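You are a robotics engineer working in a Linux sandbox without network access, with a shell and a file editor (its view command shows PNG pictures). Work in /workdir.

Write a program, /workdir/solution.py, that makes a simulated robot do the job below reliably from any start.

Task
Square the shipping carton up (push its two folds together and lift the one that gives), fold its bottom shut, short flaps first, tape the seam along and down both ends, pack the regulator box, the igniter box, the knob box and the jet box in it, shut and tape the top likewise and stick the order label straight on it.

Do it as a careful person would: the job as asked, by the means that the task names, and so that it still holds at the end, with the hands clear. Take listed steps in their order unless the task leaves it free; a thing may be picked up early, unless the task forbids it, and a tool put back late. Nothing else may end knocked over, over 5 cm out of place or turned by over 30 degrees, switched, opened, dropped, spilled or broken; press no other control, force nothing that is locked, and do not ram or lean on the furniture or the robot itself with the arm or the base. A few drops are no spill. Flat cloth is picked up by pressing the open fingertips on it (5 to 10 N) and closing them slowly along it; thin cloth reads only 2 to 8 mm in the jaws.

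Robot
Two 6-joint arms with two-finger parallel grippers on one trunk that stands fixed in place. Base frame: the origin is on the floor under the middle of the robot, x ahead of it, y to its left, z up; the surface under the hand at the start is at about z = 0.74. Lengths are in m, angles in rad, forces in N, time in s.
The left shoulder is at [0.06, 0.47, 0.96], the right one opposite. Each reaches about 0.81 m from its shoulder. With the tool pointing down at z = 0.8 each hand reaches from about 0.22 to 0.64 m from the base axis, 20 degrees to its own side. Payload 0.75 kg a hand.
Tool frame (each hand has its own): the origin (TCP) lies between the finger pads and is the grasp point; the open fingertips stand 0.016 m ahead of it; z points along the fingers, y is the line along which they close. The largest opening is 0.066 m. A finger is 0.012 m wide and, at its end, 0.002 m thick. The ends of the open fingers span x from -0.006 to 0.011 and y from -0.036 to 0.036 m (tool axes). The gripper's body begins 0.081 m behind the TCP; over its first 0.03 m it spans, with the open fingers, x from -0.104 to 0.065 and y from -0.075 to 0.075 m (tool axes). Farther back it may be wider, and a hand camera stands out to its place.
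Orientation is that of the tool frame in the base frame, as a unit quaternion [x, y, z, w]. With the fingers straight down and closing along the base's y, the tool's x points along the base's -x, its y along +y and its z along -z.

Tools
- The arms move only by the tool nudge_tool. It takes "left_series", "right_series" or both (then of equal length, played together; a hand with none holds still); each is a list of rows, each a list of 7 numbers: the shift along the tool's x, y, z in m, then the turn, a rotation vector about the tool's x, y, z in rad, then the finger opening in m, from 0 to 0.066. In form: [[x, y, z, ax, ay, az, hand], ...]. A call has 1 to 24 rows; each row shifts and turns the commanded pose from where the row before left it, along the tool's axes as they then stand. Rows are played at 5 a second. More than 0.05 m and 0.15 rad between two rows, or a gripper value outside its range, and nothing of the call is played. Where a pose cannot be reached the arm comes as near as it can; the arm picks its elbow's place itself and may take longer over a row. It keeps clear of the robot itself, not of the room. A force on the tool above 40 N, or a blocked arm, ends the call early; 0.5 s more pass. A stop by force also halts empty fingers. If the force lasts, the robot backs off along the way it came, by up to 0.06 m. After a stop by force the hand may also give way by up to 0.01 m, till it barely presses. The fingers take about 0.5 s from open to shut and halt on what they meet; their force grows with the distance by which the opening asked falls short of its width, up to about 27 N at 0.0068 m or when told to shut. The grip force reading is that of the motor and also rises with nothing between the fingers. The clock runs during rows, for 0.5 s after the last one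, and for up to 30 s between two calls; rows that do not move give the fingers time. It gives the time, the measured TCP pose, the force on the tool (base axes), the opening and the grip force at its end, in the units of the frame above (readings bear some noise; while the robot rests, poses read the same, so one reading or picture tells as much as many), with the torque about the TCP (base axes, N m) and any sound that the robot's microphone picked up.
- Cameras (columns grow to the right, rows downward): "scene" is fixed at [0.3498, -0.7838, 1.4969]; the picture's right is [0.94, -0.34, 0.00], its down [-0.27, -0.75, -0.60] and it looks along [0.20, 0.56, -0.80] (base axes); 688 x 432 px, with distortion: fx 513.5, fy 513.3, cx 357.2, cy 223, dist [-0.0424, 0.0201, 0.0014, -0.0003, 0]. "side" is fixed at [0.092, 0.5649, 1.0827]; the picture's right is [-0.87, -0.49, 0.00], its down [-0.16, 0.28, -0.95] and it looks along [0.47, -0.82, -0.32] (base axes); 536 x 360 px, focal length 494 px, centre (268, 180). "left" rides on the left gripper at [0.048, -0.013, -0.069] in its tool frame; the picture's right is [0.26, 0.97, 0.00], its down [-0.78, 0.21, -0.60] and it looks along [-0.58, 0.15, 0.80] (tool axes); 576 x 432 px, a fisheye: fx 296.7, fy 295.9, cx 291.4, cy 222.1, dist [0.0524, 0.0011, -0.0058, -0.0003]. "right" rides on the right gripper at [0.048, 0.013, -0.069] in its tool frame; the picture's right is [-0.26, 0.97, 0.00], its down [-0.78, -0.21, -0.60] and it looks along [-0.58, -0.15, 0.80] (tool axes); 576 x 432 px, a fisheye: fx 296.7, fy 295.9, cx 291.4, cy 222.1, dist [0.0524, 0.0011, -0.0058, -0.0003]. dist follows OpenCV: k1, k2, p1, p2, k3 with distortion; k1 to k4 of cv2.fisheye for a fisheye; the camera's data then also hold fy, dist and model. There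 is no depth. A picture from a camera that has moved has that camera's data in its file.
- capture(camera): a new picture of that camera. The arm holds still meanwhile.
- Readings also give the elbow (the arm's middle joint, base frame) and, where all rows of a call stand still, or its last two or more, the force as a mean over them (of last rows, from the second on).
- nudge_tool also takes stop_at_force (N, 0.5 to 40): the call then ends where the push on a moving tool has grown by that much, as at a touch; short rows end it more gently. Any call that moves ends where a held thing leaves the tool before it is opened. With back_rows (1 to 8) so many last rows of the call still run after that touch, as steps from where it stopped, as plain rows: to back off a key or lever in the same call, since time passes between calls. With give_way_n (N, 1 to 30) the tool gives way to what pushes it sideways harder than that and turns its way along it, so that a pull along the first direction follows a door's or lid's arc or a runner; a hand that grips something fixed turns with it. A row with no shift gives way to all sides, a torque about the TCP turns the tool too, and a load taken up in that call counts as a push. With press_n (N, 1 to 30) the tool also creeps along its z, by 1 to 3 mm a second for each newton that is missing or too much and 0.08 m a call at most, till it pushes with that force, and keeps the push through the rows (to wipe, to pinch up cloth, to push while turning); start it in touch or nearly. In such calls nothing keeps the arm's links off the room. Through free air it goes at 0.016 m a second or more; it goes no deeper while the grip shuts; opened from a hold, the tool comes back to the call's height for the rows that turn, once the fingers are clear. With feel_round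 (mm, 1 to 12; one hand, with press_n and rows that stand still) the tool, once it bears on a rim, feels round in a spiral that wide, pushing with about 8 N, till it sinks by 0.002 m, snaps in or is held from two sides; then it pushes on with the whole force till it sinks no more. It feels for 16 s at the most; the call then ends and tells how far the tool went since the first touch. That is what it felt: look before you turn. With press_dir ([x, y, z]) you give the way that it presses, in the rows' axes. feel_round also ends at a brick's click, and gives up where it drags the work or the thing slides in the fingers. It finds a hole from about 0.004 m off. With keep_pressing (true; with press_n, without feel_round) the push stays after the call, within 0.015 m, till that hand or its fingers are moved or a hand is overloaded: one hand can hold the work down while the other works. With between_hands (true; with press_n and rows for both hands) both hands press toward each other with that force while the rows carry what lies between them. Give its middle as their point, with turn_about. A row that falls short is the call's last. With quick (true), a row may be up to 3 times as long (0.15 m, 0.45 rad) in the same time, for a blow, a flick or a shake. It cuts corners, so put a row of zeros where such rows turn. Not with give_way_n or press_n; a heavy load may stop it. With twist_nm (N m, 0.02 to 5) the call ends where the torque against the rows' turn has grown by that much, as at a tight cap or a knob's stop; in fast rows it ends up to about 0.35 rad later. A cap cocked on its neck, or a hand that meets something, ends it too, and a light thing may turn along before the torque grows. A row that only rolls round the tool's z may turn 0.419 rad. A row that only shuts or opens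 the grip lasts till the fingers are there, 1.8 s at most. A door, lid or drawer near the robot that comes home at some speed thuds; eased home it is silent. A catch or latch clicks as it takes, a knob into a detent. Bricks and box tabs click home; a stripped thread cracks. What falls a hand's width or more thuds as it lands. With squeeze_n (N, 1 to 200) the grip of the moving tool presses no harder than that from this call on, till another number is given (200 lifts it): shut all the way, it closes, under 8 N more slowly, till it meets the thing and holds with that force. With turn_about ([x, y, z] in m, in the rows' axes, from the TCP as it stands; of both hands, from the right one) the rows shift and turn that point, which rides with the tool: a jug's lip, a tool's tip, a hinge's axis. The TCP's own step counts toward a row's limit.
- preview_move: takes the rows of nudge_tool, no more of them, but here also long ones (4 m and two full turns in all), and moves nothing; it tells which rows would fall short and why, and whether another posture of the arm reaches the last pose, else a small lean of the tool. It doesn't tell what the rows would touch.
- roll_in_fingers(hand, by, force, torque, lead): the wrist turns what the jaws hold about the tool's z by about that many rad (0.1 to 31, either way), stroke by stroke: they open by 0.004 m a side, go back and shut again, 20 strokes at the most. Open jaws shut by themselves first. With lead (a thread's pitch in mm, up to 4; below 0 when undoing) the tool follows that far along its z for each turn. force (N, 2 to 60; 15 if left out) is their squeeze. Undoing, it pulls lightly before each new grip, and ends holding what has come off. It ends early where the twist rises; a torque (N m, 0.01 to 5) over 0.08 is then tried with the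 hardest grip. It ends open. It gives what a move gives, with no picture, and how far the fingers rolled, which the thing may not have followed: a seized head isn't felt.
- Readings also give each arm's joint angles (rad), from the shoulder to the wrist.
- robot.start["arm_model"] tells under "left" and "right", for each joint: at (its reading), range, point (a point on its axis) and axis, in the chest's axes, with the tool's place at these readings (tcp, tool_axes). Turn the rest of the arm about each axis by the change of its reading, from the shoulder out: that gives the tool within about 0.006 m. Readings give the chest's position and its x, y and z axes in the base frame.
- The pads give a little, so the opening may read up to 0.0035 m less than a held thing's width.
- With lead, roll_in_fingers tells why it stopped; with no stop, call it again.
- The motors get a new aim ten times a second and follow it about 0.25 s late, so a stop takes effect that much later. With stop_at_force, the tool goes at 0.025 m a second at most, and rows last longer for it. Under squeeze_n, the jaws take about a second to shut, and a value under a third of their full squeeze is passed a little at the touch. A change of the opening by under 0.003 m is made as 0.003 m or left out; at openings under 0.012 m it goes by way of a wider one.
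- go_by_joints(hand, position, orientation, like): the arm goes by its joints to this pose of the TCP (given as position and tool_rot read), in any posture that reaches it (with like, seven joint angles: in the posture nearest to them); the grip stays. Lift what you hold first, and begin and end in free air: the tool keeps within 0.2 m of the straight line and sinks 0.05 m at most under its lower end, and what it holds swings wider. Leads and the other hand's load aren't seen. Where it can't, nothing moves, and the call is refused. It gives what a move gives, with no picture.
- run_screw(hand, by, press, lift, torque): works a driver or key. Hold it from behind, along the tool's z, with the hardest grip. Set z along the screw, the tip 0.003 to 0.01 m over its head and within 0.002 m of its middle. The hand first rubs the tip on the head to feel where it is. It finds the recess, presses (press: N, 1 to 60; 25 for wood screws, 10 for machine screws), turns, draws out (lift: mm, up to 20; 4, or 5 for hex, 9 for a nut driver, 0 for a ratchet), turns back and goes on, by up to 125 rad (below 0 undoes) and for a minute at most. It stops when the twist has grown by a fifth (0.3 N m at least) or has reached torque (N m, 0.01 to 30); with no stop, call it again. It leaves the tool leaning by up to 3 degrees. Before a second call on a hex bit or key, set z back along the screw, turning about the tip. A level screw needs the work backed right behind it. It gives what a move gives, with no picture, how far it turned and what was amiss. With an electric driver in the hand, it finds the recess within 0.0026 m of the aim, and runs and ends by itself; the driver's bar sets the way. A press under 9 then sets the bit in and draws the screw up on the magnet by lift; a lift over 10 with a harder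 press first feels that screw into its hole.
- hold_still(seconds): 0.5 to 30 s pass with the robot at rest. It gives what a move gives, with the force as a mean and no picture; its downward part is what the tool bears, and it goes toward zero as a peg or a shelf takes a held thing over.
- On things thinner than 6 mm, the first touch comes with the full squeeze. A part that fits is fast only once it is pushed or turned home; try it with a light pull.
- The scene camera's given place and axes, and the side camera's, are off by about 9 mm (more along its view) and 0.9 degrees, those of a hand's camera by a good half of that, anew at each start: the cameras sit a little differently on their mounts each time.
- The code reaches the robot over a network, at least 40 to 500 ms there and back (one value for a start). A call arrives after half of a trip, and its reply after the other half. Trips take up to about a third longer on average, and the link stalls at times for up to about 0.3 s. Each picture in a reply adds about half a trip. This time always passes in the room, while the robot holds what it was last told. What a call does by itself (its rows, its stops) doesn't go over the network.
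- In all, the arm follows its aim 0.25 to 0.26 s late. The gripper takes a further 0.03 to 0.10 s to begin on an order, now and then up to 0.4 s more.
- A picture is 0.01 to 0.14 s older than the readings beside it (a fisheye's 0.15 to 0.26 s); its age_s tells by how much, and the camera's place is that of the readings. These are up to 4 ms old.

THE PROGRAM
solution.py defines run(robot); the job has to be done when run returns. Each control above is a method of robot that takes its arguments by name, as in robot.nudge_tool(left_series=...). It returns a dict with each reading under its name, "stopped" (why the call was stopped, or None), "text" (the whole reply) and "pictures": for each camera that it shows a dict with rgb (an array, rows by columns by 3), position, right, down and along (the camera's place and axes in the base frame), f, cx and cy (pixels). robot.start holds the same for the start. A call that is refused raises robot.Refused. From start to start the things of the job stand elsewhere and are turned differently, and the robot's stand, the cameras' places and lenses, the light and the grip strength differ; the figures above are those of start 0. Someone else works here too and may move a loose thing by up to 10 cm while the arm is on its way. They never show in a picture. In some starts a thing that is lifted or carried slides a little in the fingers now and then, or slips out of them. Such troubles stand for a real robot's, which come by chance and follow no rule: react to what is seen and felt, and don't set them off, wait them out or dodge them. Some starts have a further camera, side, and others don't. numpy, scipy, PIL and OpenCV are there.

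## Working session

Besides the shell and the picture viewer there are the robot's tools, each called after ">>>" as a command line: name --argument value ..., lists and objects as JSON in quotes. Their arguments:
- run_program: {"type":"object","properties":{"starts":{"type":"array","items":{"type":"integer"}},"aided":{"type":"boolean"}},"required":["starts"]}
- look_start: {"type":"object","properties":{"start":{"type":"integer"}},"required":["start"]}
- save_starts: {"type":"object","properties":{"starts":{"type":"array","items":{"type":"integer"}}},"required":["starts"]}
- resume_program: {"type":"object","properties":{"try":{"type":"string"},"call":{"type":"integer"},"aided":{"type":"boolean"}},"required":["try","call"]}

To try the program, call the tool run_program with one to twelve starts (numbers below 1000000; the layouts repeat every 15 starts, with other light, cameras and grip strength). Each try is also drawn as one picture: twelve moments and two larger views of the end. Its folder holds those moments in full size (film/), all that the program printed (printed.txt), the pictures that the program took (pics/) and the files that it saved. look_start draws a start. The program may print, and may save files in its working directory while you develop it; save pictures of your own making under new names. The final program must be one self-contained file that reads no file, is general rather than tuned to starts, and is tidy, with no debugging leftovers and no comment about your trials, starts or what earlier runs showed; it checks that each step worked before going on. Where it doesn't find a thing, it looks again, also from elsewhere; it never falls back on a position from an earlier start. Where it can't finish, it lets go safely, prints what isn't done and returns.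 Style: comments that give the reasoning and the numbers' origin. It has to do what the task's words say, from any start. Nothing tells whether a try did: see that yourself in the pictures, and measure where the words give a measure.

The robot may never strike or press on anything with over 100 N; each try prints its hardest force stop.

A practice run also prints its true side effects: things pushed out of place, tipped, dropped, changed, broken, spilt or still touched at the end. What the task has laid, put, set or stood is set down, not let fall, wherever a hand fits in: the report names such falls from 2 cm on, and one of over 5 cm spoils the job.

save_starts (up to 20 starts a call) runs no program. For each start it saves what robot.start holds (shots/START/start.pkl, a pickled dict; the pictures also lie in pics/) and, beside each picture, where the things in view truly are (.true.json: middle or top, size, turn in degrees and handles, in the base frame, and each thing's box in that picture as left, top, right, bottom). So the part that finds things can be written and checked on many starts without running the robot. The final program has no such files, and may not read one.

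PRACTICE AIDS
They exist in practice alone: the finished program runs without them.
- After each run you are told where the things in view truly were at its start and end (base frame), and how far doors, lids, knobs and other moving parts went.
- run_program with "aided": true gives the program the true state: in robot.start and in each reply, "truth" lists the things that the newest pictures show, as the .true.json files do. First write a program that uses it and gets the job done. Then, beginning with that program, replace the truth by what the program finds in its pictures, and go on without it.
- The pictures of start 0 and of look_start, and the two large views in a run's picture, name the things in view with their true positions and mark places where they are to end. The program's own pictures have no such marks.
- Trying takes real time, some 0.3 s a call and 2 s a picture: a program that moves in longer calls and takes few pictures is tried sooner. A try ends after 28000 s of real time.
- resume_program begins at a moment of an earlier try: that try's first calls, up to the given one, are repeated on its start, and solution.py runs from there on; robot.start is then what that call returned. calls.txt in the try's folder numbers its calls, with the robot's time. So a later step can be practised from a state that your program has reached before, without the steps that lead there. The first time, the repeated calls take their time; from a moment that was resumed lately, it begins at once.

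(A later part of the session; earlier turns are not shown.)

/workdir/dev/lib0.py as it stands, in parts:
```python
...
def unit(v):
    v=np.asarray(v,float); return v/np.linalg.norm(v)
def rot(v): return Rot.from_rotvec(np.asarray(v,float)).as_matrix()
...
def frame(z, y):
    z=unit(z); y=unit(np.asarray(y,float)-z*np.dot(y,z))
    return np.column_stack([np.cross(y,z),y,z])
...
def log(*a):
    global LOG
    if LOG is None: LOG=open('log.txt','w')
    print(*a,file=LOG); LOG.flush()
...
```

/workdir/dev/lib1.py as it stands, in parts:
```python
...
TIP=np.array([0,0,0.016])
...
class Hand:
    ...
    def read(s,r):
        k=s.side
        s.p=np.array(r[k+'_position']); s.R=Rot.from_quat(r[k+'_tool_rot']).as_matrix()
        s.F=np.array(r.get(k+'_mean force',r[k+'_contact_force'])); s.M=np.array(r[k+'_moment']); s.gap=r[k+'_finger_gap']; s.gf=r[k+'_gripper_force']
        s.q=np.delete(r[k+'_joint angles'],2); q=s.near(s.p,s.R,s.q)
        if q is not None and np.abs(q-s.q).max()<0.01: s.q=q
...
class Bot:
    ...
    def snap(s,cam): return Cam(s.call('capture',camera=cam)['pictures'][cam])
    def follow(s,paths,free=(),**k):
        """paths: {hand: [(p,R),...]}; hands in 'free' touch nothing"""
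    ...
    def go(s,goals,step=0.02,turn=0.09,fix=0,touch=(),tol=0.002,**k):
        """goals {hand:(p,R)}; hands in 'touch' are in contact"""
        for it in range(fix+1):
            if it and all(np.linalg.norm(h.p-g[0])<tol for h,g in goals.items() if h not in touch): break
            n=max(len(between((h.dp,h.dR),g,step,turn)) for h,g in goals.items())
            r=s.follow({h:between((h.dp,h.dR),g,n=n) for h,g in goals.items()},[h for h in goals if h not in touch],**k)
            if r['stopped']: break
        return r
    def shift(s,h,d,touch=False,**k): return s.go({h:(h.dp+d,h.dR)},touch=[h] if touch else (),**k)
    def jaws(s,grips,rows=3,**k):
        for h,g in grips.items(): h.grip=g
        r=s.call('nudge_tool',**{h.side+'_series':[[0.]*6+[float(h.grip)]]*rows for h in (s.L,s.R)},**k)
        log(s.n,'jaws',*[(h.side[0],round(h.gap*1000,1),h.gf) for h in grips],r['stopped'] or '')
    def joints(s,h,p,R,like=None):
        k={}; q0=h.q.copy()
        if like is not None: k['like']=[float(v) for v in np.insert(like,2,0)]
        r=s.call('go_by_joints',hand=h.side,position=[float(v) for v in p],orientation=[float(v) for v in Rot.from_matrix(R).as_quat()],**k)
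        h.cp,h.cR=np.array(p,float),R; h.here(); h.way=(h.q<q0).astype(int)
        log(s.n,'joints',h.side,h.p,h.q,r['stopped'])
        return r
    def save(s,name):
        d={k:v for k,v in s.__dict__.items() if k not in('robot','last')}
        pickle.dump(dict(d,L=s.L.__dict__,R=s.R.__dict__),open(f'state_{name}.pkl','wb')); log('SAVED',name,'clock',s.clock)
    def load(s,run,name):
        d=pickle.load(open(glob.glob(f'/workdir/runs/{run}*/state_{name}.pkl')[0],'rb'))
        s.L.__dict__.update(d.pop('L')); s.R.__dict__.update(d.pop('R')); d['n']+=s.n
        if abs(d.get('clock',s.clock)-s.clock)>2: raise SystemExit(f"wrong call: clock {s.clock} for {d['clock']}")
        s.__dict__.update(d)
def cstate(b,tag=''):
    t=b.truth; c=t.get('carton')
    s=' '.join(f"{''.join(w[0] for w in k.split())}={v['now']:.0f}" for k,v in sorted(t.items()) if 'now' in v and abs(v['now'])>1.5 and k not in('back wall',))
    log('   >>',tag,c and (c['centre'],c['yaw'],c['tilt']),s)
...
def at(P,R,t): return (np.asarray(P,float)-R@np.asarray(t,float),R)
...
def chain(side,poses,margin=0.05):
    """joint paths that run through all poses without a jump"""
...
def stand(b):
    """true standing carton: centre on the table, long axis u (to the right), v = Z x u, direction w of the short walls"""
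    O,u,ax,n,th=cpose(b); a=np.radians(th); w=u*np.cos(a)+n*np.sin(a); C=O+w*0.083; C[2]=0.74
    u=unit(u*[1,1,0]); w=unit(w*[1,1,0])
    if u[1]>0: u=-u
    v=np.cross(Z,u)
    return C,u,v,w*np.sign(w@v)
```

```bash
cd /workdir/dev; ./lg '>>|tips|^\[' 150; ./lg ' [lr] \[' 100 | cut -d' ' -f1,2,13- | paste - - ; ./pm 3 0.6 'left|right'
```

```text
[0.3903 -0.1709 0.74] [0.0499 -0.9988 0] [0.9988 0.0499 0] [0.9914 -0.1312 0]
 tips [-133 2 254] [133 -3 250] C [1 0]
 >> ([0.308, -0.161, 0.876], -87.0, 90) lbf=2 lw=80 rw=80
 tips [-131 4 251] [130 -3 252] C [1 0]
 >> ([0.308, -0.16, 0.876], -87.0, 90) lbf=3 lw=80 rbf=4 rw=80
 tips [-129 5 252] [128 -2 252] C [0 0]
 >> ([0.308, -0.16, 0.876], -87.0, 90) lbf=5 lw=80 rbf=6 rw=80
 tips [-126 5 251] [125 -2 251] C [0 0]
 >> ([0.309, -0.161, 0.876], -86.0, 90) lbf=7 lw=79 rbf=7 rw=79
 tips [-123 6 252] [122 -2 250] C [0 1]
 >> ([0.308, -0.161, 0.876], -84.0, 90) lbf=9 lw=77 rbf=8 rw=77
 tips [-120 7 252] [119 -2 251] C [-1 0]
 >> ([0.3, -0.164, 0.876], -72.0, 90) lbf=6 lw=67 rbf=6 rw=67
 tips [-117 5 251] [116 -1 250] C [0 -8]
 >> ([0.299, -0.163, 0.876], -68.0, 90) lbf=6 lw=63 rbf=6 rw=63
 tips [-113 5 252] [113 -2 250] C [-1 -9]
 >> ([0.298, -0.163, 0.876], -64.0, 90) lbf=6 lw=59 rbf=5 rw=59
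 tips [-110 5 252] [110 -2 250] C [-1 -10]
 >> ([0.298, -0.163, 0.876], -62.0, 90) lbf=5 lw=56 rbf=5 rw=56
 tips [-107 5 252] [107 -2 250] C [-1 -10]
 >> ([0.298, -0.163, 0.876], -59.0, 90) lbf=5 lw=53 rbf=5 rw=53
 tips [-104 4 252] [104 -2 249] C [-1 -10]
 >> ([0.298, -0.163, 0.876], -56.0, 90) lbf=5 lw=51 rbf=4 rw=51
 tips [-101 4 252] [101 -2 249] C [0 -10]
 >> ([0.298, -0.163, 0.876], -54.0, 90) lbf=5 lw=48 rbf=4 rw=48
 tips [-98 5 252] [98 -1 250] C [-1 -10]
27 l F [-5 8 -2] g 0.0	27 r F [1 -1 -4] g 0.0
28 l F [-6 8 -2] g 0.0	28 r F [-3 -2 0] g 0.0
29 l F [-6 10 -2] g 0.0	29 r F [-4 -3 -1] g 0.0
30 l F [-6 10 -3] g 0.0	30 r F [-5 -4 -1] g 0.0
31 l F [-5 10 -2] g 0.0	31 r F [-5 -3 -2] g 0.0
32 l F [-6 9 -3] g 0.0	32 r F [-5 -4 -1] g 0.0
35 l F [-6 10 -2] g 0.0	35 r F [-5 -3 0] g 0.0
36 l F [-6 9 -2] g 0.0	36 r F [-3 -2 -1] g 0.0
37 l F [-6 9 -2] g 0.0	37 r F [-5 -3 -1] g 0.0
38 l F [-6 10 -2] g 0.0	38 r F [-5 -3 -2] g 0.0
41 l F [-7 11 -3] g 0.0	41 r F [-6 -3 0] g 0.0
42 l F [-7 10 -3] g 0.0	42 r F [-5 -4 -1] g 0.0
(1035, 518)
```

View /tmp/m.png

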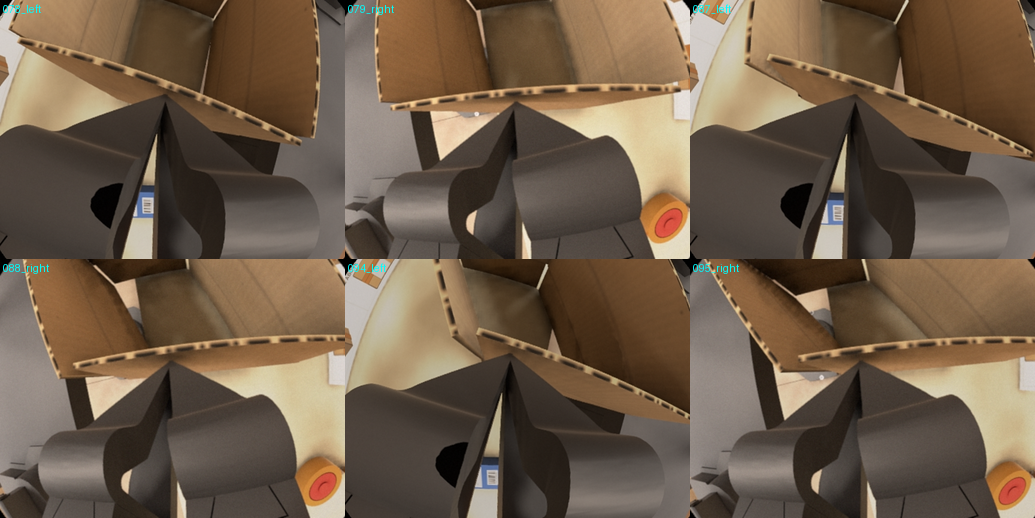

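```bash
cd /workdir/dev; sed -n '44,53p' ../runs/026_start8/calls.txt | cut -c1-90; RUN=026 ./lg 'SAVED|jaws| r ' 140 | tail -6; cat > e14.py <<'E'
def run(robot):
    b=Bot(robot); b.load('026','a'); L,R=b.L,b.R; L.grip=0
    C,u,v,w=stand(b); log(C,u,v,w,R.p,R.R); zh=0.876+0.047
    K=C*[1,1,0]+w*0.083-u*0.118+Z*zh   # back left corner at hinge height
    def pose(f,e=0.05,r=0.066,tau=32,out=0):
        f=np.radians(f); t=np.radians(tau)
        P=K-v*e+r*(Z*np.cos(f)+u*np.sin(f))+(0.006+out)*(-u*np.cos(f)+Z*np.sin(f))
        return at(P,frame(u*np.sin(t)-Z*np.cos(t),-v),TIP)
    p,Rr=pose(0,out=0.03); ch=chain('left',[(p+Z*0.06,Rr)]+[pose(f) for f in range(0,130,10)]); log([(c[0].round(1),c[-1].round(1)) for c in ch])
    b.joints(L,p+Z*0.06,Rr,like=min(ch,key=lambda c:np.abs(c[0]-L.q).sum())[0])
    b.go({L:pose(0,out=0.03)},fix=1); cstate(b); b.save('a')
    def fold(f0,f1):
        fs=np.linspace(f0,f1,int(abs(f1-f0)/4)+2)
        b.follow({L:[pose(f,tau=np.interp(f,[90,130],[32,22])) for f in fs]}); cstate(b,f1)
    for f0,f1 in((-15,0),(0,10),(10,20),(20,30),(30,45),(45,60),(60,90)): fold(f0,f1)
    b.snap('scene'); b.snap('left')
    for f0,f1 in((90,60),(60,30),(30,5),(5,90),(90,130),(130,90),(90,60),(60,20),(20,130),(130,20),(20,130),(130,20)): fold(f0,f1)
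    b.snap('scene'); b.snap('left'); b.save('b')
E
./mk lib0.py cam0.py lib1.py e14.py
```

```text
44 88.8 s nudge_tool
45 88.9 s capture
46 91.0 s nudge_tool
47 93.0 s nudge_tool
48 93.1 s capture
49 95.4 s nudge_tool
50 97.0 s nudge_tool
51 97.2 s capture
15 r [0.444 -0.192 1.042] miss [-2 -2 1] [0 0 0] F [-5 -2 -3] g 2.7
16 r [0.476 -0.17 0.999] miss [-2 -1 3] [0 0 0] F [-7 -2 -3] g 2.7
SAVED a call 17
18 jaws ('r', 30.4, 0.0)
19 r [0.479 -0.21 1.057] miss [-2 -2 4] [0 0 0] F [2 0 -4] g 30.4
SAVED b call 20
```

>>> resume_program --try "026_start8" --call 48 --aided true

```text
start 8: the program crashed; ended at 93 s after 0 calls; force stops 0; side effects: spares back bottom is still touched; picture: runs/030_start8/film.png
truly, at the start (base frame, m): shipping carton middle [0.439, -0.166, 0.742], turned -84.0 degrees; regulator box middle [0.401, 0.112, 0.759], turned -75.0 degrees; shipping carton inside top [0.395, -0.171, 0.828], turned -84.0 degrees; igniter box middle [0.501, 0.209, 0.755], turned 177.0 degrees; knob box middle [0.501, 0.091, 0.759], turned -97.0 degrees; jet box middle [0.434, 0.291, 0.753], turned -87.0 degrees; order label middle [0.668, 0.168, 0.815], turned -108.0 degrees; shipping carton left wall middle [0.436, -0.132, 0.749], turned to 2.0 degrees (shut 90.0, open 0.0); shipping carton left bottom flap middle [0.346, -0.14, 0.749], turned to 0.0 degrees (shut 90.0, open 0.0); shipping carton front bottom flap middle [0.346, -0.176, 0.742], turned to 0.0 degrees (shut 90.0, open 0.0); shipping carton left top flap middle [0.525, -0.123, 0.749], turned to 0.0 degrees (shut 90.0, open 0.0); shipping carton back wall middle [0.456, -0.336, 0.752], turned to 178.0 degrees (shut 90.0, open 0.0); shipping carton front top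 flap middle [0.532, -0.157, 0.742], turned to 0.0 degrees (shut 90.0, open 0.0); shipping carton back bottom flap middle [0.363, -0.345, 0.752], turned to 0.0 degrees (shut 90.0, open 0.0); shipping carton right wall middle [0.459, -0.371, 0.745], turned to 2.0 degrees (shut 90.0, open 0.0); shipping carton right bottom flap middle [0.37, -0.379, 0.745], turned to -0.0 degrees (shut 90.0, open 0.0)
truly, at the end (base frame, m): shipping carton middle [0.305, -0.154, 0.878], turned -88.0 degrees; regulator box middle [0.395, 0.129, 0.759], turned -79.0 degrees; shipping carton inside top [0.391, -0.149, 0.923], turned -88.0 degrees; igniter box middle [0.501, 0.209, 0.755], turned 177.0 degrees; knob box middle [0.501, 0.091, 0.759], turned -97.0 degrees; jet box middle [0.434, 0.291, 0.753], turned -87.0 degrees; order label middle [0.668, 0.168, 0.815], turned -108.0 degrees; shipping carton back bottom flap middle [0.476, -0.174, 0.975], turned to -0.7 degrees (shut 90.0, open 0.0); shipping carton back wall middle [0.477, -0.178, 0.881], turned to 100.5 degrees (shut 90.0, open 0.0); shipping carton right bottom flap middle [0.394, -0.284, 0.975], turned to -0.0 degrees (shut 90.0, open 0.0); shipping carton left bottom flap middle [0.385, -0.041, 0.964], turned to 0.0 degrees (shut 90.0, open 0.0); shipping carton front bottom flap middle [0.304, -0.15, 0.971], turned to 0.6 degrees (shut 90.0, open 0.0); shipping carton right wall middle [0.396, -0.288, 0.885], turned to 79.5 degrees (shut 90.0, open 0.0); shipping carton left wall middle [0.387, -0.044, 0.874], turned to 79.5 degrees (shut 90.0, open 0.0); shipping carton back top flap middle [0.479, -0.182, 0.788], turned to 0.0 degrees (shut 90.0, open 0.0); shipping carton right top flap middle [0.397, -0.291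, 0.795], turned to 0.4 degrees (shut 90.0, open 0.0)
truly, parts that move: shipping carton left wall turns from 90 (shut) to 0 (open) degrees: 2 at the start, 2 to 79.5 on the way, 79.5 at the end; shipping carton left bottom flap turns from 90 (shut) to 0 (open) degrees: 0 at the start, 0 to 0 on the way, 0 at the end; shipping carton front bottom flap turns from 90 (shut) to 0 (open) degrees: 0 at the start, 0 to 0.6 on the way, 0.6 at the end; shipping carton left top flap turns from 90 (shut) to 0 (open) degrees: 0 at the start, 0 to 0 on the way, 0 at the end; shipping carton back wall turns from 90 (shut) to 0 (open) degrees: 178 at the start, 100.5 to 178 on the way, 100.5 at the end; shipping carton front top flap turns from 90 (shut) to 0 (open) degrees: 0 at the start, 0 to 1.3 on the way, 1.3 at the end; shipping carton back bottom flap turns from 90 (shut) to 0 (open) degrees: 0 at the start, -3.8 to 1.9 on the way, -0.7 at the end; shipping carton right wall turns from 90 (shut) to 0 (open) degrees: 2 at the start, 2 to 79.5 on the way, 79.5 at the end
Traceback (most recent call last):
  File "solution.py", line 252, in run
    b.joints(L,p+Z*0.06,Rr,like=min(ch,key=lambda c:np.abs(c[0]-L.q).sum())[0])
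                                ~~~^^^^^^^^^^^^^^^^^^^^^^^^^^^^^^^^^^^^^^^^
ValueError: min() iterable argument is empty
```

```bash
cd /workdir/dev; ./lg '>>|SAVED|arr|UNR' 150; ./lg ' l \[' 200 | sed 's/.*F //' | tr '\n' ';' ; ./pm 2 0.7 'left|scene' 4
```

```text
(962, 302)
```

```bash
cd /workdir/dev; python3 - <<'E'
s=open('e14.py').read()
s=s.replace("    C,u,v,w=stand(b); log(C,u,v,w,R.p,R.R)","    b.shift(R,Z*0.015); b.go({R:(R.dp+[-0.005,0.09,0],rot(X*0.04)@R.dR)}); b.shift(R,-Z*0.02,step=0.005); cstate(b); log([b.truth[k]['centre'] for k in b.truth if 'wall' in k])\n    C,u,v,w=stand(b); log(C,u,v,w,R.p,R.R)")
s=s.replace("pose(f,tau=np.interp(f,[90,130],[32,22]))","pose(f,e=np.interp(f,[30,80],[0.05,0.083]),r=np.interp(f,[80,120],[0.066,0.04]),tau=np.interp(f,[80,120],[32,15]))")
open('e14.py','w').write(s)
E
./mk lib0.py cam0.py lib1.py e14.py
```

```text
(no output)
```

>>> resume_program --try "026_start8" --call 48 --aided true

```text
start 8: the program ran to its end; ended at 171 s after 33 calls; force stops 0; side effects: spares back bottom is still touched; picture: runs/031_start8/film.png
truly, at the start (base frame, m): shipping carton middle [0.439, -0.166, 0.742], turned -84.0 degrees; regulator box middle [0.401, 0.112, 0.759], turned -75.0 degrees; shipping carton inside top [0.395, -0.171, 0.828], turned -84.0 degrees; igniter box middle [0.501, 0.209, 0.755], turned 177.0 degrees; knob box middle [0.501, 0.091, 0.759], turned -97.0 degrees; jet box middle [0.434, 0.291, 0.753], turned -87.0 degrees; order label middle [0.668, 0.168, 0.815], turned -108.0 degrees; shipping carton left wall middle [0.436, -0.132, 0.749], turned to 2.0 degrees (shut 90.0, open 0.0); shipping carton left bottom flap middle [0.346, -0.14, 0.749], turned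 to 0.0 degrees (shut 90.0, open 0.0); shipping carton front bottom flap middle [0.346, -0.176, 0.742], turned to 0.0 degrees (shut 90.0, open 0.0); shipping carton left top flap middle [0.525, -0.123, 0.749], turned to 0.0 degrees (shut 90.0, open 0.0); shipping carton back wall middle [0.456, -0.336, 0.752], turned to 178.0 degrees (shut 90.0, open 0.0); shipping carton front top flap middle [0.532, -0.157, 0.742], turned to 0.0 degrees (shut 90.0, open 0.0); shipping carton back bottom flap middle [0.363, -0.345, 0.752], turned to 0.0 degrees (shut 90.0, open 0.0); shipping carton right wall middle [0.459, -0.371, 0.745], turned to 2.0 degrees (shut 90.0, open 0.0); shipping carton right bottom flap middle [0.37, -0.379, 0.745], turned to -0.0 degrees (shut 90.0, open 0.0)
truly, at the end (base frame, m): shipping carton middle [0.336, -0.189, 0.876], turned -88.0 degrees; regulator box middle [0.395, 0.129, 0.759], turned -79.0 degrees; shipping carton inside top [0.422, -0.185, 0.921], turned -88.0 degrees; igniter box middle [0.501, 0.209, 0.755], turned 177.0 degrees; knob box middle [0.501, 0.091, 0.759], turned -97.0 degrees; jet box middle [0.434, 0.291, 0.753], turned -87.0 degrees; order label middle [0.668, 0.168, 0.815], turned -108.0 degrees; shipping carton back bottom flap middle [0.472, -0.083, 0.97], turned to 0.5 degrees (shut 90.0, open 0.0); shipping carton left bottom flap middle [0.399, -0.015, 0.966], turned to 1.4 degrees (shut 90.0, open 0.0); shipping carton back wall middle [0.472, -0.083, 0.876], turned to 54.0 degrees (shut 90.0, open 0.0); shipping carton left wall middle [0.398, -0.014, 0.876], turned to 126.0 degrees (shut 90.0, open 0.0); shipping carton front bottom flap middle [0.336, -0.189, 0.97], turned to 0.5 degrees (shut 90.0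, open 0.0); shipping carton right bottom flap middle [0.41, -0.256, 0.966], turned to 1.1 degrees (shut 90.0, open 0.0); shipping carton back top flap middle [0.473, -0.083, 0.783], turned to -0.3 degrees (shut 90.0, open 0.0); shipping carton left top flap middle [0.398, -0.014, 0.787], turned to -0.2 degrees (shut 90.0, open 0.0); shipping carton right wall middle [0.411, -0.257, 0.876], turned to 126.0 degrees (shut 90.0, open 0.0)
truly, parts that move: shipping carton left wall turns from 90 (shut) to 0 (open) degrees: 2 at the start, 2 to 129.7 on the way, 126 at the end; shipping carton left bottom flap turns from 90 (shut) to 0 (open) degrees: 0 at the start, 0 to 9.5 on the way, 1.4 at the end; shipping carton front bottom flap turns from 90 (shut) to 0 (open) degrees: 0 at the start, 0 to 0.6 on the way, 0.5 at the end; shipping carton left top flap turns from 90 (shut) to 0 (open) degrees: 0 at the start, -0.2 to 0 on the way, -0.2 at the end; shipping carton back wall turns from 90 (shut) to 0 (open) degrees: 178 at the start, 50.3 to 178 on the way, 54 at the end; shipping carton front top flap turns from 90 (shut) to 0 (open) degrees: 0 at the start, -0.5 to 0 on the way, -0.5 at the end; shipping carton back bottom flap turns from 90 (shut) to 0 (open) degrees: 0 at the start, -3.2 to 0.5 on the way, 0.5 at the end; shipping carton right wall turns from 90 (shut) to 0 (open) degrees: 2 at the start, 2 to 129.7 on the way, 126 at the end
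```

```bash
cd /workdir/dev; ./lg '>>|SAVED|arr|UNR|^\[\[' 150; ./lg ' l \[' 200 | sed 's/.*F //;s/g 0.0//' | tr '\n' ';' ; ./pm 2 0.7 'left|scene' 4
```

```text
 >> ([0.3, -0.06, 0.876], -87.0, 88) lw=80 rw=80
[[0.473, -0.082, 0.881], [0.38, 0.051, 0.878], [0.393, -0.193, 0.879]]
[(array([0.7, 0.3, 1.3, 0.4, 1.2, 2.3]), array([0.8, 0.6, 1.2, 0.4, 0.9, 2.2])), (array([0.7, 0.3, 1.3, -2.7, -1.2, -0.9]), array([0.8, 0.6, 1.2, -2.7
 >> ([0.3, -0.06, 0.873], -87.0, 88) lw=80 rw=80
SAVED a 031_start8 call 54
 >> 0 ([0.299, -0.093, 0.873], -87.0, 88) lbf=4 lw=90 rw=90
 >> 10 ([0.302, -0.118, 0.873], -87.0, 88) lbf=7 lw=99 rw=99
 >> 20 ([0.307, -0.138, 0.876], -87.0, 89) lbf=9 lw=106 rw=106
 >> 30 ([0.314, -0.158, 0.877], -87.0, 90) bbf=-2 lbf=9 lw=112 rw=112
 >> 45 ([0.327, -0.182, 0.876], -86.0, 90) bbf=-3 lbf=10 lw=120 rw=120
 >> 60 ([0.342, -0.199, 0.876], -86.0, 90) lbf=5 lw=127 rw=127
 >> 90 ([0.343, -0.199, 0.876], -86.0, 90) lbf=2 lw=128 rw=128
 >> 60 ([0.343, -0.198, 0.877], -87.0, 90) lbf=2 lw=129 rw=129
 >> 30 ([0.33, -0.182, 0.876], -87.0, 90) lbf=2 lw=123 rw=123
 >> 5 ([0.33, -0.182, 0.876], -87.0, 90) lw=123 rw=123
 >> 90 ([0.343, -0.198, 0.876], -87.0, 90) lbf=2 lw=129 rw=129
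 >> 130 ([0.341, -0.196, 0.877], -87.0, 90) lw=128 rw=128
 >> 90 ([0.341, -0.196, 0.876], -87.0, 90) lbf=2 lw=128 rw=128
 >> 60 ([0.343, -0.198, 0.877], -87.0, 90) lbf=2 lw=130 rw=130
 >> 20 ([0.318, -0.162, 0.876], -88.0, 90) lbf=2 lw=115 rw=115
 >> 130 ([0.341, -0.196, 0.876], -87.0, 90) lw=128 rw=128
 >> 20 ([0.331, -0.183, 0.876], -88.0, 90) lw=123 rw=123
 >> 130 ([0.342, -0.196, 0.876], -87.0, 90) lw=129 rw=129
 >> 20 ([0.336, -0.189, 0.876], -88.0, 90) lw=126 rw=126
SAVED b 031_start8 call 79
[0 0 2] ;[0 0 -2] ;[-5 7 -1] ;[-6 8 -3] ;[-6 8 -1] ;[-7 10 0] ;[-7 12 0] ;[1 1 5] ;[-6 8 0] ;[-1 0 -4] ;[6 -6 -1] ;[6 -6 2] ;[-5 6 -2] ;[3 -6 7] ;[6 -8 0] ;[-1 1 -5] ;[6 -7 0] ;[4 -9 8] ;[6 -6 1] ;[4 -8 8] ;[6 -7 1] ;(962, 604)
```

View /tmp/m.png

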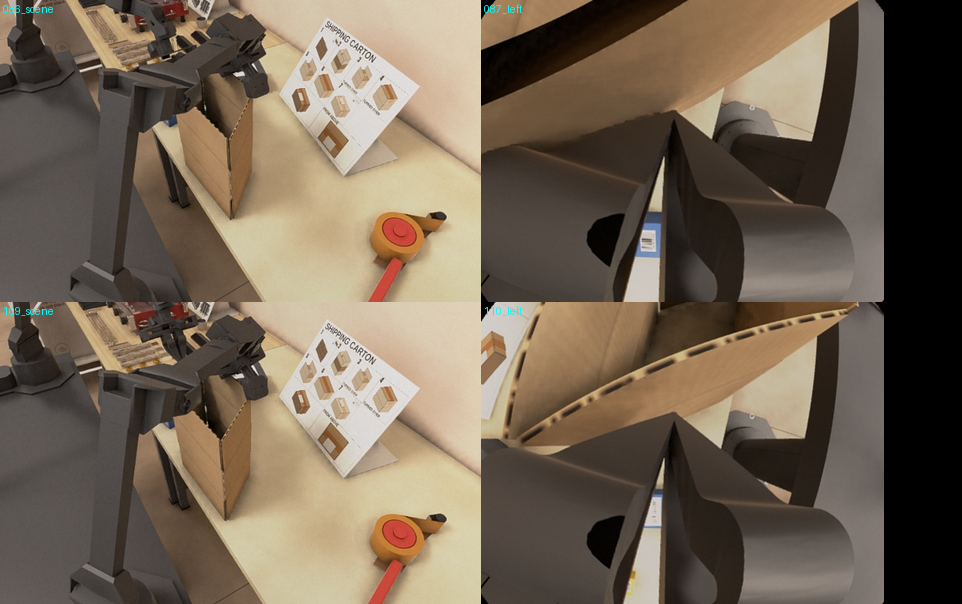

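```bash
cd /workdir/dev; cat > e15.py <<'E'
def run(robot):
    b=Bot(robot); b.load('026','b'); L,R=b.L,b.R; R.grip=0.04
    C,u,v,w=stand(b); zh=0.876+0.047; o=unit(np.cross(w,Z)); H=C*[1,1,0]+u*0.117+Z*zh
    def dirs(f): f=np.radians(f); return Z*np.cos(f)-o*np.sin(f),o*np.cos(f)+Z*np.sin(f)
    def pose(f,r=0.072,s=1):
        d,n=dirs(f); return H+d*r,frame(-d,n*s)
    c=[(ch,s) for s in(1,-1) for ch in chain('right',[pose(0,0.13,s)]+[pose(f,s=s) for f in range(0,51,10)])]
    log([(k[0].round(1),k[-1].round(1),s) for k,s in c]); ch,s=min(c,key=lambda k:np.abs(k[0][0]-R.q).sum())
    b.shift(R,Z*0.05); b.joints(R,*pose(0,0.13,s),like=ch[0]); b.go({R:pose(0,0.12,s)},fix=1); b.snap('right'); b.go({R:pose(0,s=s)},fix=1,step=0.01); b.jaws({R:0}); cstate(b); b.save('a')
    def tw(f0,f1): b.follow({R:[pose(f,s=s) for f in np.linspace(f0,f1,int(abs(f1-f0)/4)+2)]}); cstate(b,f1); log('    M',R.M@w,[k['centre'][2] for n,k in b.truth.items() if 'wall' in n])
    for f in range(0,50,10): tw(f,f+10)
    b.snap('scene'); b.snap('right'); b.save('b')
    def push(f,a,g,r=0.06):
        d,n=dirs(f); d2,n2=dirs(a); return at(H+d*r+n*0.002,frame(-d2,n2*s),[0,s*g/2,0.016])
    for a,g in((45,0.014),(35,0.02),(20,0.026),(5,0.032),(-10,0.038)):
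        R.grip=g; b.go({R:push(50,a,g)},touch=[R]); cstate(b,a)
    b.save('c')
    def fold(f0,f1,r=0.06): b.follow({R:[push(f,-10,g,r) for f in np.linspace(f0,f1,int(abs(f1-f0)/4)+2)]}); cstate(b,f1)
    for f0,f1 in((50,35),(35,20),(20,50),(50,70),(70,90),(90,70),(70,50),(50,30),(30,90)): fold(f0,f1)
    b.snap('scene'); b.snap('right'); b.save('d')
    for f0,f1 in((90,110),(110,130),(130,90),(90,60),(60,40)): fold(f0,f1,0.04)
    b.snap('scene'); b.snap('right'); b.save('e')
E
./mk lib0.py cam0.py lib1.py e15.py
```

```text
(no output)
```

>>> resume_program --try "026_start8" --call 51 --aided true

```text
start 8: the program ran to its end; ended at 158 s after 37 calls; force stops 0; side effects: spares right bottom is still touched; picture: runs/032_start8/film.png
truly, at the start (base frame, m): shipping carton middle [0.439, -0.166, 0.742], turned -84.0 degrees; regulator box middle [0.401, 0.112, 0.759], turned -75.0 degrees; shipping carton inside top [0.395, -0.171, 0.828], turned -84.0 degrees; igniter box middle [0.501, 0.209, 0.755], turned 177.0 degrees; knob box middle [0.501, 0.091, 0.759], turned -97.0 degrees; jet box middle [0.434, 0.291, 0.753], turned -87.0 degrees; order label middle [0.668, 0.168, 0.815], turned -108.0 degrees; shipping carton left wall middle [0.436, -0.132, 0.749], turned to 2.0 degrees (shut 90.0, open 0.0); shipping carton left bottom flap middle [0.346, -0.14, 0.749], turned to 0.0 degrees (shut 90.0, open 0.0); shipping carton front bottom flap middle [0.346, -0.176, 0.742], turned to 0.0 degrees (shut 90.0, open 0.0); shipping carton left top flap middle [0.525, -0.123, 0.749], turned to 0.0 degrees (shut 90.0, open 0.0); shipping carton back wall middle [0.456, -0.336, 0.752], turned to 178.0 degrees (shut 90.0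, open 0.0); shipping carton front top flap middle [0.532, -0.157, 0.742], turned to 0.0 degrees (shut 90.0, open 0.0); shipping carton back bottom flap middle [0.363, -0.345, 0.752], turned to 0.0 degrees (shut 90.0, open 0.0); shipping carton right wall middle [0.459, -0.371, 0.745], turned to 2.0 degrees (shut 90.0, open 0.0); shipping carton right bottom flap middle [0.37, -0.379, 0.745], turned to -0.0 degrees (shut 90.0, open 0.0)
truly, at the end (base frame, m): shipping carton middle [0.323, -0.116, 0.876], turned -90.0 degrees; regulator box middle [0.395, 0.129, 0.759], turned -79.0 degrees; shipping carton inside top [0.409, -0.117, 0.921], turned -90.0 degrees; igniter box middle [0.501, 0.209, 0.755], turned 177.0 degrees; knob box middle [0.501, 0.091, 0.759], turned -97.0 degrees; jet box middle [0.434, 0.291, 0.753], turned -87.0 degrees; order label middle [0.668, 0.168, 0.815], turned -108.0 degrees; shipping carton right bottom flap middle [0.409, -0.242, 0.965], turned to 14.6 degrees (shut 90.0, open 0.0); shipping carton right wall middle [0.407, -0.253, 0.876], turned to 80.1 degrees (shut 90.0, open 0.0); shipping carton back bottom flap middle [0.495, -0.146, 0.97], turned to -1.4 degrees (shut 90.0, open 0.0); shipping carton front bottom flap middle [0.323, -0.116, 0.97], turned to 0.5 degrees (shut 90.0, open 0.0); shipping carton left bottom flap middle [0.409, -0.009, 0.966], turned to -0.0 degrees (shut 90.0, open 0.0); shipping carton back wall middle [0.494, -0.146, 0.876], turned to 99.9 degrees (shut 90.0, open 0.0); shipping carton left wall middle [0.409, -0.009, 0.876], turned to 80.1 degrees (shut 90.0, open 0.0); shipping carton right top flap middle [0.407, -0.253, 0.787], turned to 0.3 degrees (shut 90.0, open 0.0); shipping carton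 back top flap middle [0.493, -0.146, 0.783], turned to 1.3 degrees (shut 90.0, open 0.0)
truly, parts that move: shipping carton left wall turns from 90 (shut) to 0 (open) degrees: 2 at the start, 2 to 83.9 on the way, 80.1 at the end; shipping carton left bottom flap turns from 90 (shut) to 0 (open) degrees: 0 at the start, 0 to 0 on the way, -0 at the end; shipping carton front bottom flap turns from 90 (shut) to 0 (open) degrees: 0 at the start, 0 to 0.6 on the way, 0.5 at the end; shipping carton left top flap turns from 90 (shut) to 0 (open) degrees: 0 at the start, 0 to 0 on the way, 0 at the end; shipping carton back wall turns from 90 (shut) to 0 (open) degrees: 178 at the start, 96.1 to 178 on the way, 99.9 at the end; shipping carton front top flap turns from 90 (shut) to 0 (open) degrees: 0 at the start, 0 to 0 on the way, 0 at the end; shipping carton back bottom flap turns from 90 (shut) to 0 (open) degrees: 0 at the start, -6.8 to 0 on the way, -1.4 at the end; shipping carton right wall turns from 90 (shut) to 0 (open) degrees: 2 at the start, 2 to 83.9 on the way, 80.1 at the end
```

```bash
cd /workdir/dev; ./lg '>>|SAVED|arr|UNR|^ M|jaws|stop' 150; ./lg ' r \[' 200 | sed 's/.*F //' | tr '\n' ';' ; ./pm 3 0.55 'right|scene' 6
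```

```text
[(array([0.5, 0.1, 1.5, 0 , 1.6, -2.5]), array([0.8, 0.7, 1.1, -0.5, 2.1, -2.3]), 1), (array([0.5, 0.1, 1.5, 0 , 1.6, 0.6]), array([0.8, 0.7, 1.1, -0.
27 jaws ('r', 2.7, 32.1)
 >> ([0.31, -0.154, 0.876], -87.0, 90) lw=79 rw=79
SAVED a 032_start8 call 58
 >> 10 ([0.311, -0.15, 0.877], -87.0, 90) lw=78 rbf=8 rw=78
 M 0.2921606327290934 [0.88, 0.878, 0.876]
 >> 20 ([0.311, -0.15, 0.877], -87.0, 90) lw=78 rbf=17 rw=78
 M 0.3754046540530338 [0.88, 0.879, 0.875]
 >> 30 ([0.311, -0.149, 0.877], -87.0, 90) bbf=-3 lw=79 rbf=26 rw=79
 M 0.3993178097850551 [0.88, 0.878, 0.875]
 >> 40 ([0.311, -0.15, 0.877], -88.0, 90) bbf=-5 lw=80 rbf=36 rw=80
 M 0.359663449670857 [0.879, 0.878, 0.876]
 >> 50 ([0.312, -0.15, 0.877], -89.0, 90) bbf=-7 lw=81 rbf=46 rw=81
 M 0.36957703969940653 [0.878, 0.877, 0.876]
SAVED b 032_start8 call 63
 >> 45 ([0.315, -0.144, 0.876], -89.0, 90) bbf=-3 lw=84 rbf=40 rw=84
 >> 35 ([0.316, -0.143, 0.876], -89.0, 90) bbf=-2 lw=84 rbf=37 rw=84
 >> 20 ([0.316, -0.136, 0.876], -89.0, 90) lw=83 rbf=31 rw=83
 >> 5 ([0.317, -0.132, 0.876], -89.0, 90) lw=83 rbf=28 rw=83
 >> -10 ([0.317, -0.128, 0.876], -89.0, 90) lw=82 rbf=25 rw=82
SAVED c 032_start8 call 70
 >> 35 ([0.317, -0.128, 0.876], -89.0, 90) lw=82 rbf=21 rw=82
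 >> 20 ([0.317, -0.128, 0.876], -89.0, 90) lw=82 rbf=17 rw=82
 >> 50 ([0.317, -0.127, 0.876], -89.0, 90) lw=82 rbf=24 rw=82
 >> 70 ([0.319, -0.112, 0.876], -89.0, 90) lw=82 rbf=26 rw=82
 >> 90 ([0.322, -0.093, 0.876], -89.0, 90) lw=80 rbf=21 rw=80
 >> 70 ([0.322, -0.092, 0.876], -89.0, 90) lw=80 rbf=18 rw=80
 >> 50 ([0.322, -0.096, 0.876], -89.0, 90) lw=80 rbf=14 rw=80
 >> 30 ([0.321, -0.111, 0.876], -90.0, 90) lw=80 rbf=14 rw=80
 >> 90 ([0.325, -0.092, 0.876], -90.0, 90) lw=80 rbf=21 rw=80
SAVED d 032_start8 call 79
 >> 110 ([0.323, -0.109, 0.876], -90.0, 90) lw=80 rbf=17 rw=80
 >> 130 ([0.323, -0.113, 0.88], -90.0, 90) btf=2 lw=80 rbf=18 rw=80
 >> 90 ([0.323, -0.11, 0.876], -90.0, 90) lw=80 rbf=17 rw=80
 >> 60 ([0.323, -0.11, 0.876], -90.0, 90) lw=80 rbf=16 rw=80
 >> 40 ([0.322, -0.116, 0.876], -90.0, 90) lw=80 rbf=15 rw=80
SAVED e 032_start8 call 86
[-8 -3 -4] g 40.7;[7 2 1] g 40.7;[1 0 -3] g 40.7;[0 1 3] g 40.7;[-5 -5 -1] g 2.7;[-5 -5 0] g 2.7;[-6 -6 2] g 2.7;[-6 -7 2] g 2.7;[-8 -8 1] g 2.7;[5 6 3] g 14.1;[6 6 2] g 20.5;[6 5 3] g 26.6;[6 5 2] g 31.9;[6 4 1] g 38.0;[5 4 0] g 37.6;[6 3 -1] g 38.0;[-4 -3 0] g 38.0;[0 -2 5] g 38.0;[0 -1 5] g 38.0;[0 1 -3] g 37.6;[1 2 -3] g 38.0;[6 4 0] g 38.0;[3 1 4] g 38.0;[1 2 2] g 38.0;[-1 0 21] g 39.1;[0 0 -4] g 37.6;[0 1 -4] g 37.6;[5 4 1] g 37.6;(1134, 474)
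```

View /tmp/m.png

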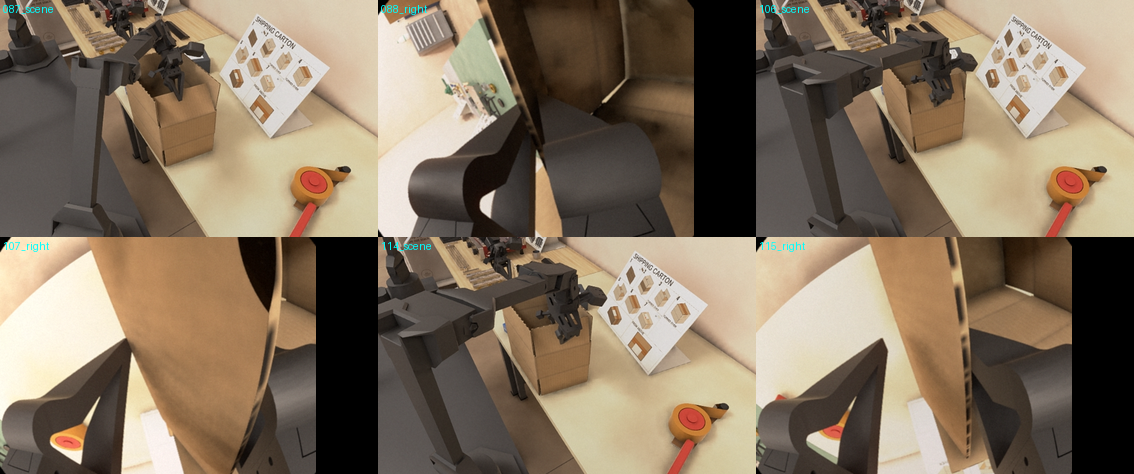

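```bash
cd /workdir/dev; cat > e16.py <<'E'
def run(robot):
    b=Bot(robot); b.load('026','a'); L,R=b.L,b.R
    b.shift(R,Z*0.015); b.go({R:(R.dp+[-0.005,0.08,0],rot(X*0.04)@R.dR)}); b.shift(R,-Z*0.022,step=0.005); b.jaws({R:0.03}); b.go({R:(R.dp-R.dR[:,2]*0.07,R.dR)}); cstate(b)
    C,u,v,w=stand(b); zh=0.876+0.047; g=L.grip=R.grip=0.04; S={L:-1,R:1}; sg={}
    def pose(h,f,r=0.066,tau=30,out=0.002,e=0.01,k=None):
        s=S[h]; f=np.radians(f); t=np.radians(tau); k=k or sg[h]
        P=C*[1,1,0]+Z*zh+u*s*0.117+v*s*e+r*(Z*np.cos(f)-s*u*np.sin(f))+out*(s*u*np.cos(f)+Z*np.sin(f))
        return at(P,frame(-u*s*np.sin(t)-Z*np.cos(t),u*s*k),[0,k*g/2,0.016])
    for h in(L,R):
        c=[(ch,k) for k in(1,-1) if pose(h,0,k=k)[1][:,0]@v<0 for ch in chain(h.side,[pose(h,f,k=k) for f in range(0,131,10)])]
        ch,sg[h]=min(c,key=lambda k:np.abs(k[0][0]-h.q).sum()); log(ch[0],ch[-1]); p,Rr=pose(h,0,out=0.012)
        b.joints(h,p+Z*0.08,Rr,like=ch[0])
    b.go({h:pose(h,0,out=0.012) for h in S},fix=1); cstate(b); b.mem['st']=(C,u,v,w); b.save('a')
    def fold(f0,f1):
        b.follow({h:[pose(h,f,r=np.interp(f,[90,120],[0.066,0.04]),tau=np.interp(f,[80,125],[30,15])) for f in np.linspace(f0,f1,int(abs(f1-f0)/4)+2)] for h in S}); cstate(b,f1)
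    for f0,f1 in((-8,10),(10,20),(20,35),(35,50),(50,70),(70,90)): fold(f0,f1)
    b.snap('scene'); b.snap('left'); b.snap('right'); b.save('b')
    for f0,f1 in((90,70),(70,50),(50,30),(30,90),(90,110),(110,135)): fold(f0,f1)
    b.snap('scene'); b.snap('left'); b.snap('right'); b.save('c')
    for f0,f1 in((135,100),(100,80),(80,45),(45,135),(135,45),(45,135),(135,45)): fold(f0,f1)
    b.save('d')
E
./mk lib0.py cam0.py lib1.py e16.py
```

```text
(no output)
```

>>> resume_program --try "026_start8" --call 48 --aided true

```text
start 8: the program ran to its end; ended at 168 s after 38 calls; force stops 0; side effects: none; picture: runs/033_start8/film.png
truly, at the start (base frame, m): shipping carton middle [0.439, -0.166, 0.742], turned -84.0 degrees; regulator box middle [0.401, 0.112, 0.759], turned -75.0 degrees; shipping carton inside top [0.395, -0.171, 0.828], turned -84.0 degrees; igniter box middle [0.501, 0.209, 0.755], turned 177.0 degrees; knob box middle [0.501, 0.091, 0.759], turned -97.0 degrees; jet box middle [0.434, 0.291, 0.753], turned -87.0 degrees; order label middle [0.668, 0.168, 0.815], turned -108.0 degrees; shipping carton left wall middle [0.436, -0.132, 0.749], turned to 2.0 degrees (shut 90.0, open 0.0); shipping carton left bottom flap middle [0.346, -0.14, 0.749], turned to 0.0 degrees (shut 90.0, open 0.0); shipping carton front bottom flap middle [0.346, -0.176, 0.742], turned to 0.0 degrees (shut 90.0, open 0.0); shipping carton left top flap middle [0.525, -0.123, 0.749], turned to 0.0 degrees (shut 90.0, open 0.0); shipping carton back wall middle [0.456, -0.336, 0.752], turned to 178.0 degrees (shut 90.0, open 0.0); shipping carton front top flap middle [0.532, -0.157, 0.742], turned to 0.0 degrees (shut 90.0, open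 0.0); shipping carton back bottom flap middle [0.363, -0.345, 0.752], turned to 0.0 degrees (shut 90.0, open 0.0); shipping carton right wall middle [0.459, -0.371, 0.745], turned to 2.0 degrees (shut 90.0, open 0.0); shipping carton right bottom flap middle [0.37, -0.379, 0.745], turned to -0.0 degrees (shut 90.0, open 0.0)
truly, at the end (base frame, m): shipping carton middle [0.302, -0.084, 0.872], turned -87.0 degrees; regulator box middle [0.395, 0.129, 0.759], turned -79.0 degrees; shipping carton inside top [0.388, -0.079, 0.919], turned -87.0 degrees; igniter box middle [0.501, 0.209, 0.755], turned 177.0 degrees; knob box middle [0.501, 0.091, 0.759], turned -97.0 degrees; jet box middle [0.434, 0.291, 0.753], turned -87.0 degrees; order label middle [0.668, 0.168, 0.815], turned -108.0 degrees; shipping carton left bottom flap middle [0.382, 0.001, 0.94], turned to 64.2 degrees (shut 90.0, open 0.0); shipping carton right bottom flap middle [0.393, -0.163, 0.935], turned to 72.0 degrees (shut 90.0, open 0.0); shipping carton front bottom flap middle [0.3, -0.084, 0.966], turned to 0.5 degrees (shut 90.0, open 0.0); shipping carton back bottom flap middle [0.474, -0.08, 0.97], turned to -0.5 degrees (shut 90.0, open 0.0); shipping carton left wall middle [0.383, 0.04, 0.874], turned to 88.2 degrees (shut 90.0, open 0.0); shipping carton right wall middle [0.395, -0.204, 0.875], turned to 88.2 degrees (shut 90.0, open 0.0); shipping carton back wall middle [0.476, -0.08, 0.877], turned to 91.8 degrees (shut 90.0, open 0.0); shipping carton left top flap middle [0.385, 0.039, 0.784], turned to 1.3 degrees (shut 90.0, open 0.0); shipping carton right top flap middle [0.397, -0.203, 0.785], turned to 1.0 degrees (shut 90.0, open 0.0)
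truly, parts that move: shipping carton left wall turns from 90 (shut) to 0 (open) degrees: 2 at the start, 2 to 90.6 on the way, 88.2 at the end; shipping carton left bottom flap turns from 90 (shut) to 0 (open) degrees: 0 at the start, 0 to 116.5 on the way, 64.2 at the end; shipping carton front bottom flap turns from 90 (shut) to 0 (open) degrees: 0 at the start, 0 to 0.6 on the way, 0.5 at the end; shipping carton left top flap turns from 90 (shut) to 0 (open) degrees: 0 at the start, -0.8 to 2.9 on the way, 1.3 at the end; shipping carton back wall turns from 90 (shut) to 0 (open) degrees: 178 at the start, 89.4 to 178 on the way, 91.8 at the end; shipping carton front top flap turns from 90 (shut) to 0 (open) degrees: 0 at the start, 0 to 0 on the way, 0 at the end; shipping carton back bottom flap turns from 90 (shut) to 0 (open) degrees: 0 at the start, -2.7 to 0 on the way, -0.5 at the end; shipping carton right wall turns from 90 (shut) to 0 (open) degrees: 2 at the start, 2 to 90.6 on the way, 88.2 at the end
```

```bash
cd /workdir/dev; ./lg '>>|SAVED|UNR|stop' 150; ./lg ' r \[' 200 | sed 's/.*miss //;s/\] \[.*F/]/;s/ g.*//' | tr '\n' ';' ; ./pm 3 0.55 'right|scene|left' 6
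```

```text
 >> ([0.301, -0.071, 0.872], -87.0, 89) lw=80 rw=80
 >> ([0.301, -0.071, 0.872], -87.0, 89) lw=80 rw=80
SAVED a 033_start8 call 57
 >> 10 ([0.302, -0.079, 0.872], -88.0, 89) lbf=12 lw=84 rbf=14 rw=84
 >> 20 ([0.302, -0.087, 0.872], -87.0, 89) lbf=18 lw=88 rbf=23 rw=88
 >> 35 ([0.303, -0.088, 0.872], -87.0, 89) lbf=33 lw=89 rbf=36 rw=89
 >> 50 ([0.303, -0.088, 0.872], -87.0, 89) lbf=48 lw=90 rbf=50 rw=90
 >> 70 ([0.302, -0.089, 0.872], -88.0, 89) lbf=66 lw=90 rbf=69 rw=90
 >> 90 ([0.302, -0.088, 0.872], -88.0, 89) lbf=85 lw=90 rbf=86 rw=90
SAVED b 033_start8 call 63
 >> 70 ([0.301, -0.089, 0.872], -88.0, 89) lbf=66 lw=90 rbf=69 rw=90
 >> 50 ([0.301, -0.089, 0.872], -88.0, 89) lbf=50 lw=91 rbf=52 rw=91
 >> 30 ([0.301, -0.089, 0.872], -88.0, 89) lbf=44 lw=90 rbf=45 rw=90
 >> 90 ([0.301, -0.088, 0.872], -88.0, 89) lbf=85 lw=90 rbf=86 rw=90
 >> 110 ([0.301, -0.087, 0.872], -88.0, 89) lbf=100 lw=90 rbf=101 rw=90
 >> 135 ([0.3, -0.084, 0.872], -88.0, 89) lbf=116 lw=88 rbf=119 rtf=-2 rw=88
SAVED c 033_start8 call 72
 >> 100 ([0.302, -0.087, 0.872], -88.0, 89) lbf=96 lw=89 rbf=96 rw=89
 >> 80 ([0.302, -0.087, 0.872], -87.0, 89) lbf=78 lw=89 rbf=79 rw=89
 >> 45 ([0.302, -0.087, 0.872], -87.0, 89) lbf=64 lw=89 rbf=65 rw=89
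 >> 135 ([0.301, -0.082, 0.872], -88.0, 89) lbf=109 ltf=3 lw=88 rbf=122 rw=88
 >> 45 ([0.302, -0.085, 0.872], -87.0, 89) lbf=64 lw=88 rbf=70 rw=88
 >> 135 ([0.301, -0.081, 0.872], -87.0, 89) lbf=110 lw=88 rbf=124 rw=88
 >> 45 ([0.302, -0.084, 0.872], -87.0, 89) lbf=64 lw=88 rbf=72 rw=88
SAVED d 033_start8 call 86
[-2 -1 -1] [0 0 -4];[0 2 8] [-6 -4 -2];[-1 -1 -1] [2 0 2];[1 -2 1] [0 0 -2];[-1 -2 -9] [6 3 1];[0 1 1] [0 -1 -3];[3 -4 -1] [-4 -7 -1];[4 -5 -2] [-4 -7 0];[4 -6 -2] [-3 -8 0];[4 -5 -1] [-4 -9 1];[3 -3 0] [1 -2 5];[3 -1 3] [-4 -5 2];[2 -1 1] [1 0 -3];[1 0 0] [1 0 -3];[0 -1 -2] [6 6 -1];[3 -1 3] [-4 -5 1];[-1 4 2] [0 2 4];[-2 6 3] [0 4 5];[1 -2 0] [4 3 1];[1 -1 0] [7 5 0];[2 -1 0] [2 2 -2];[-2 4 1] [0 4 4];[1 -1 1] [2 2 -2];[-2 4 0] [1 4 7];[1 -2 1] [3 2 -2];(1134, 474)
```

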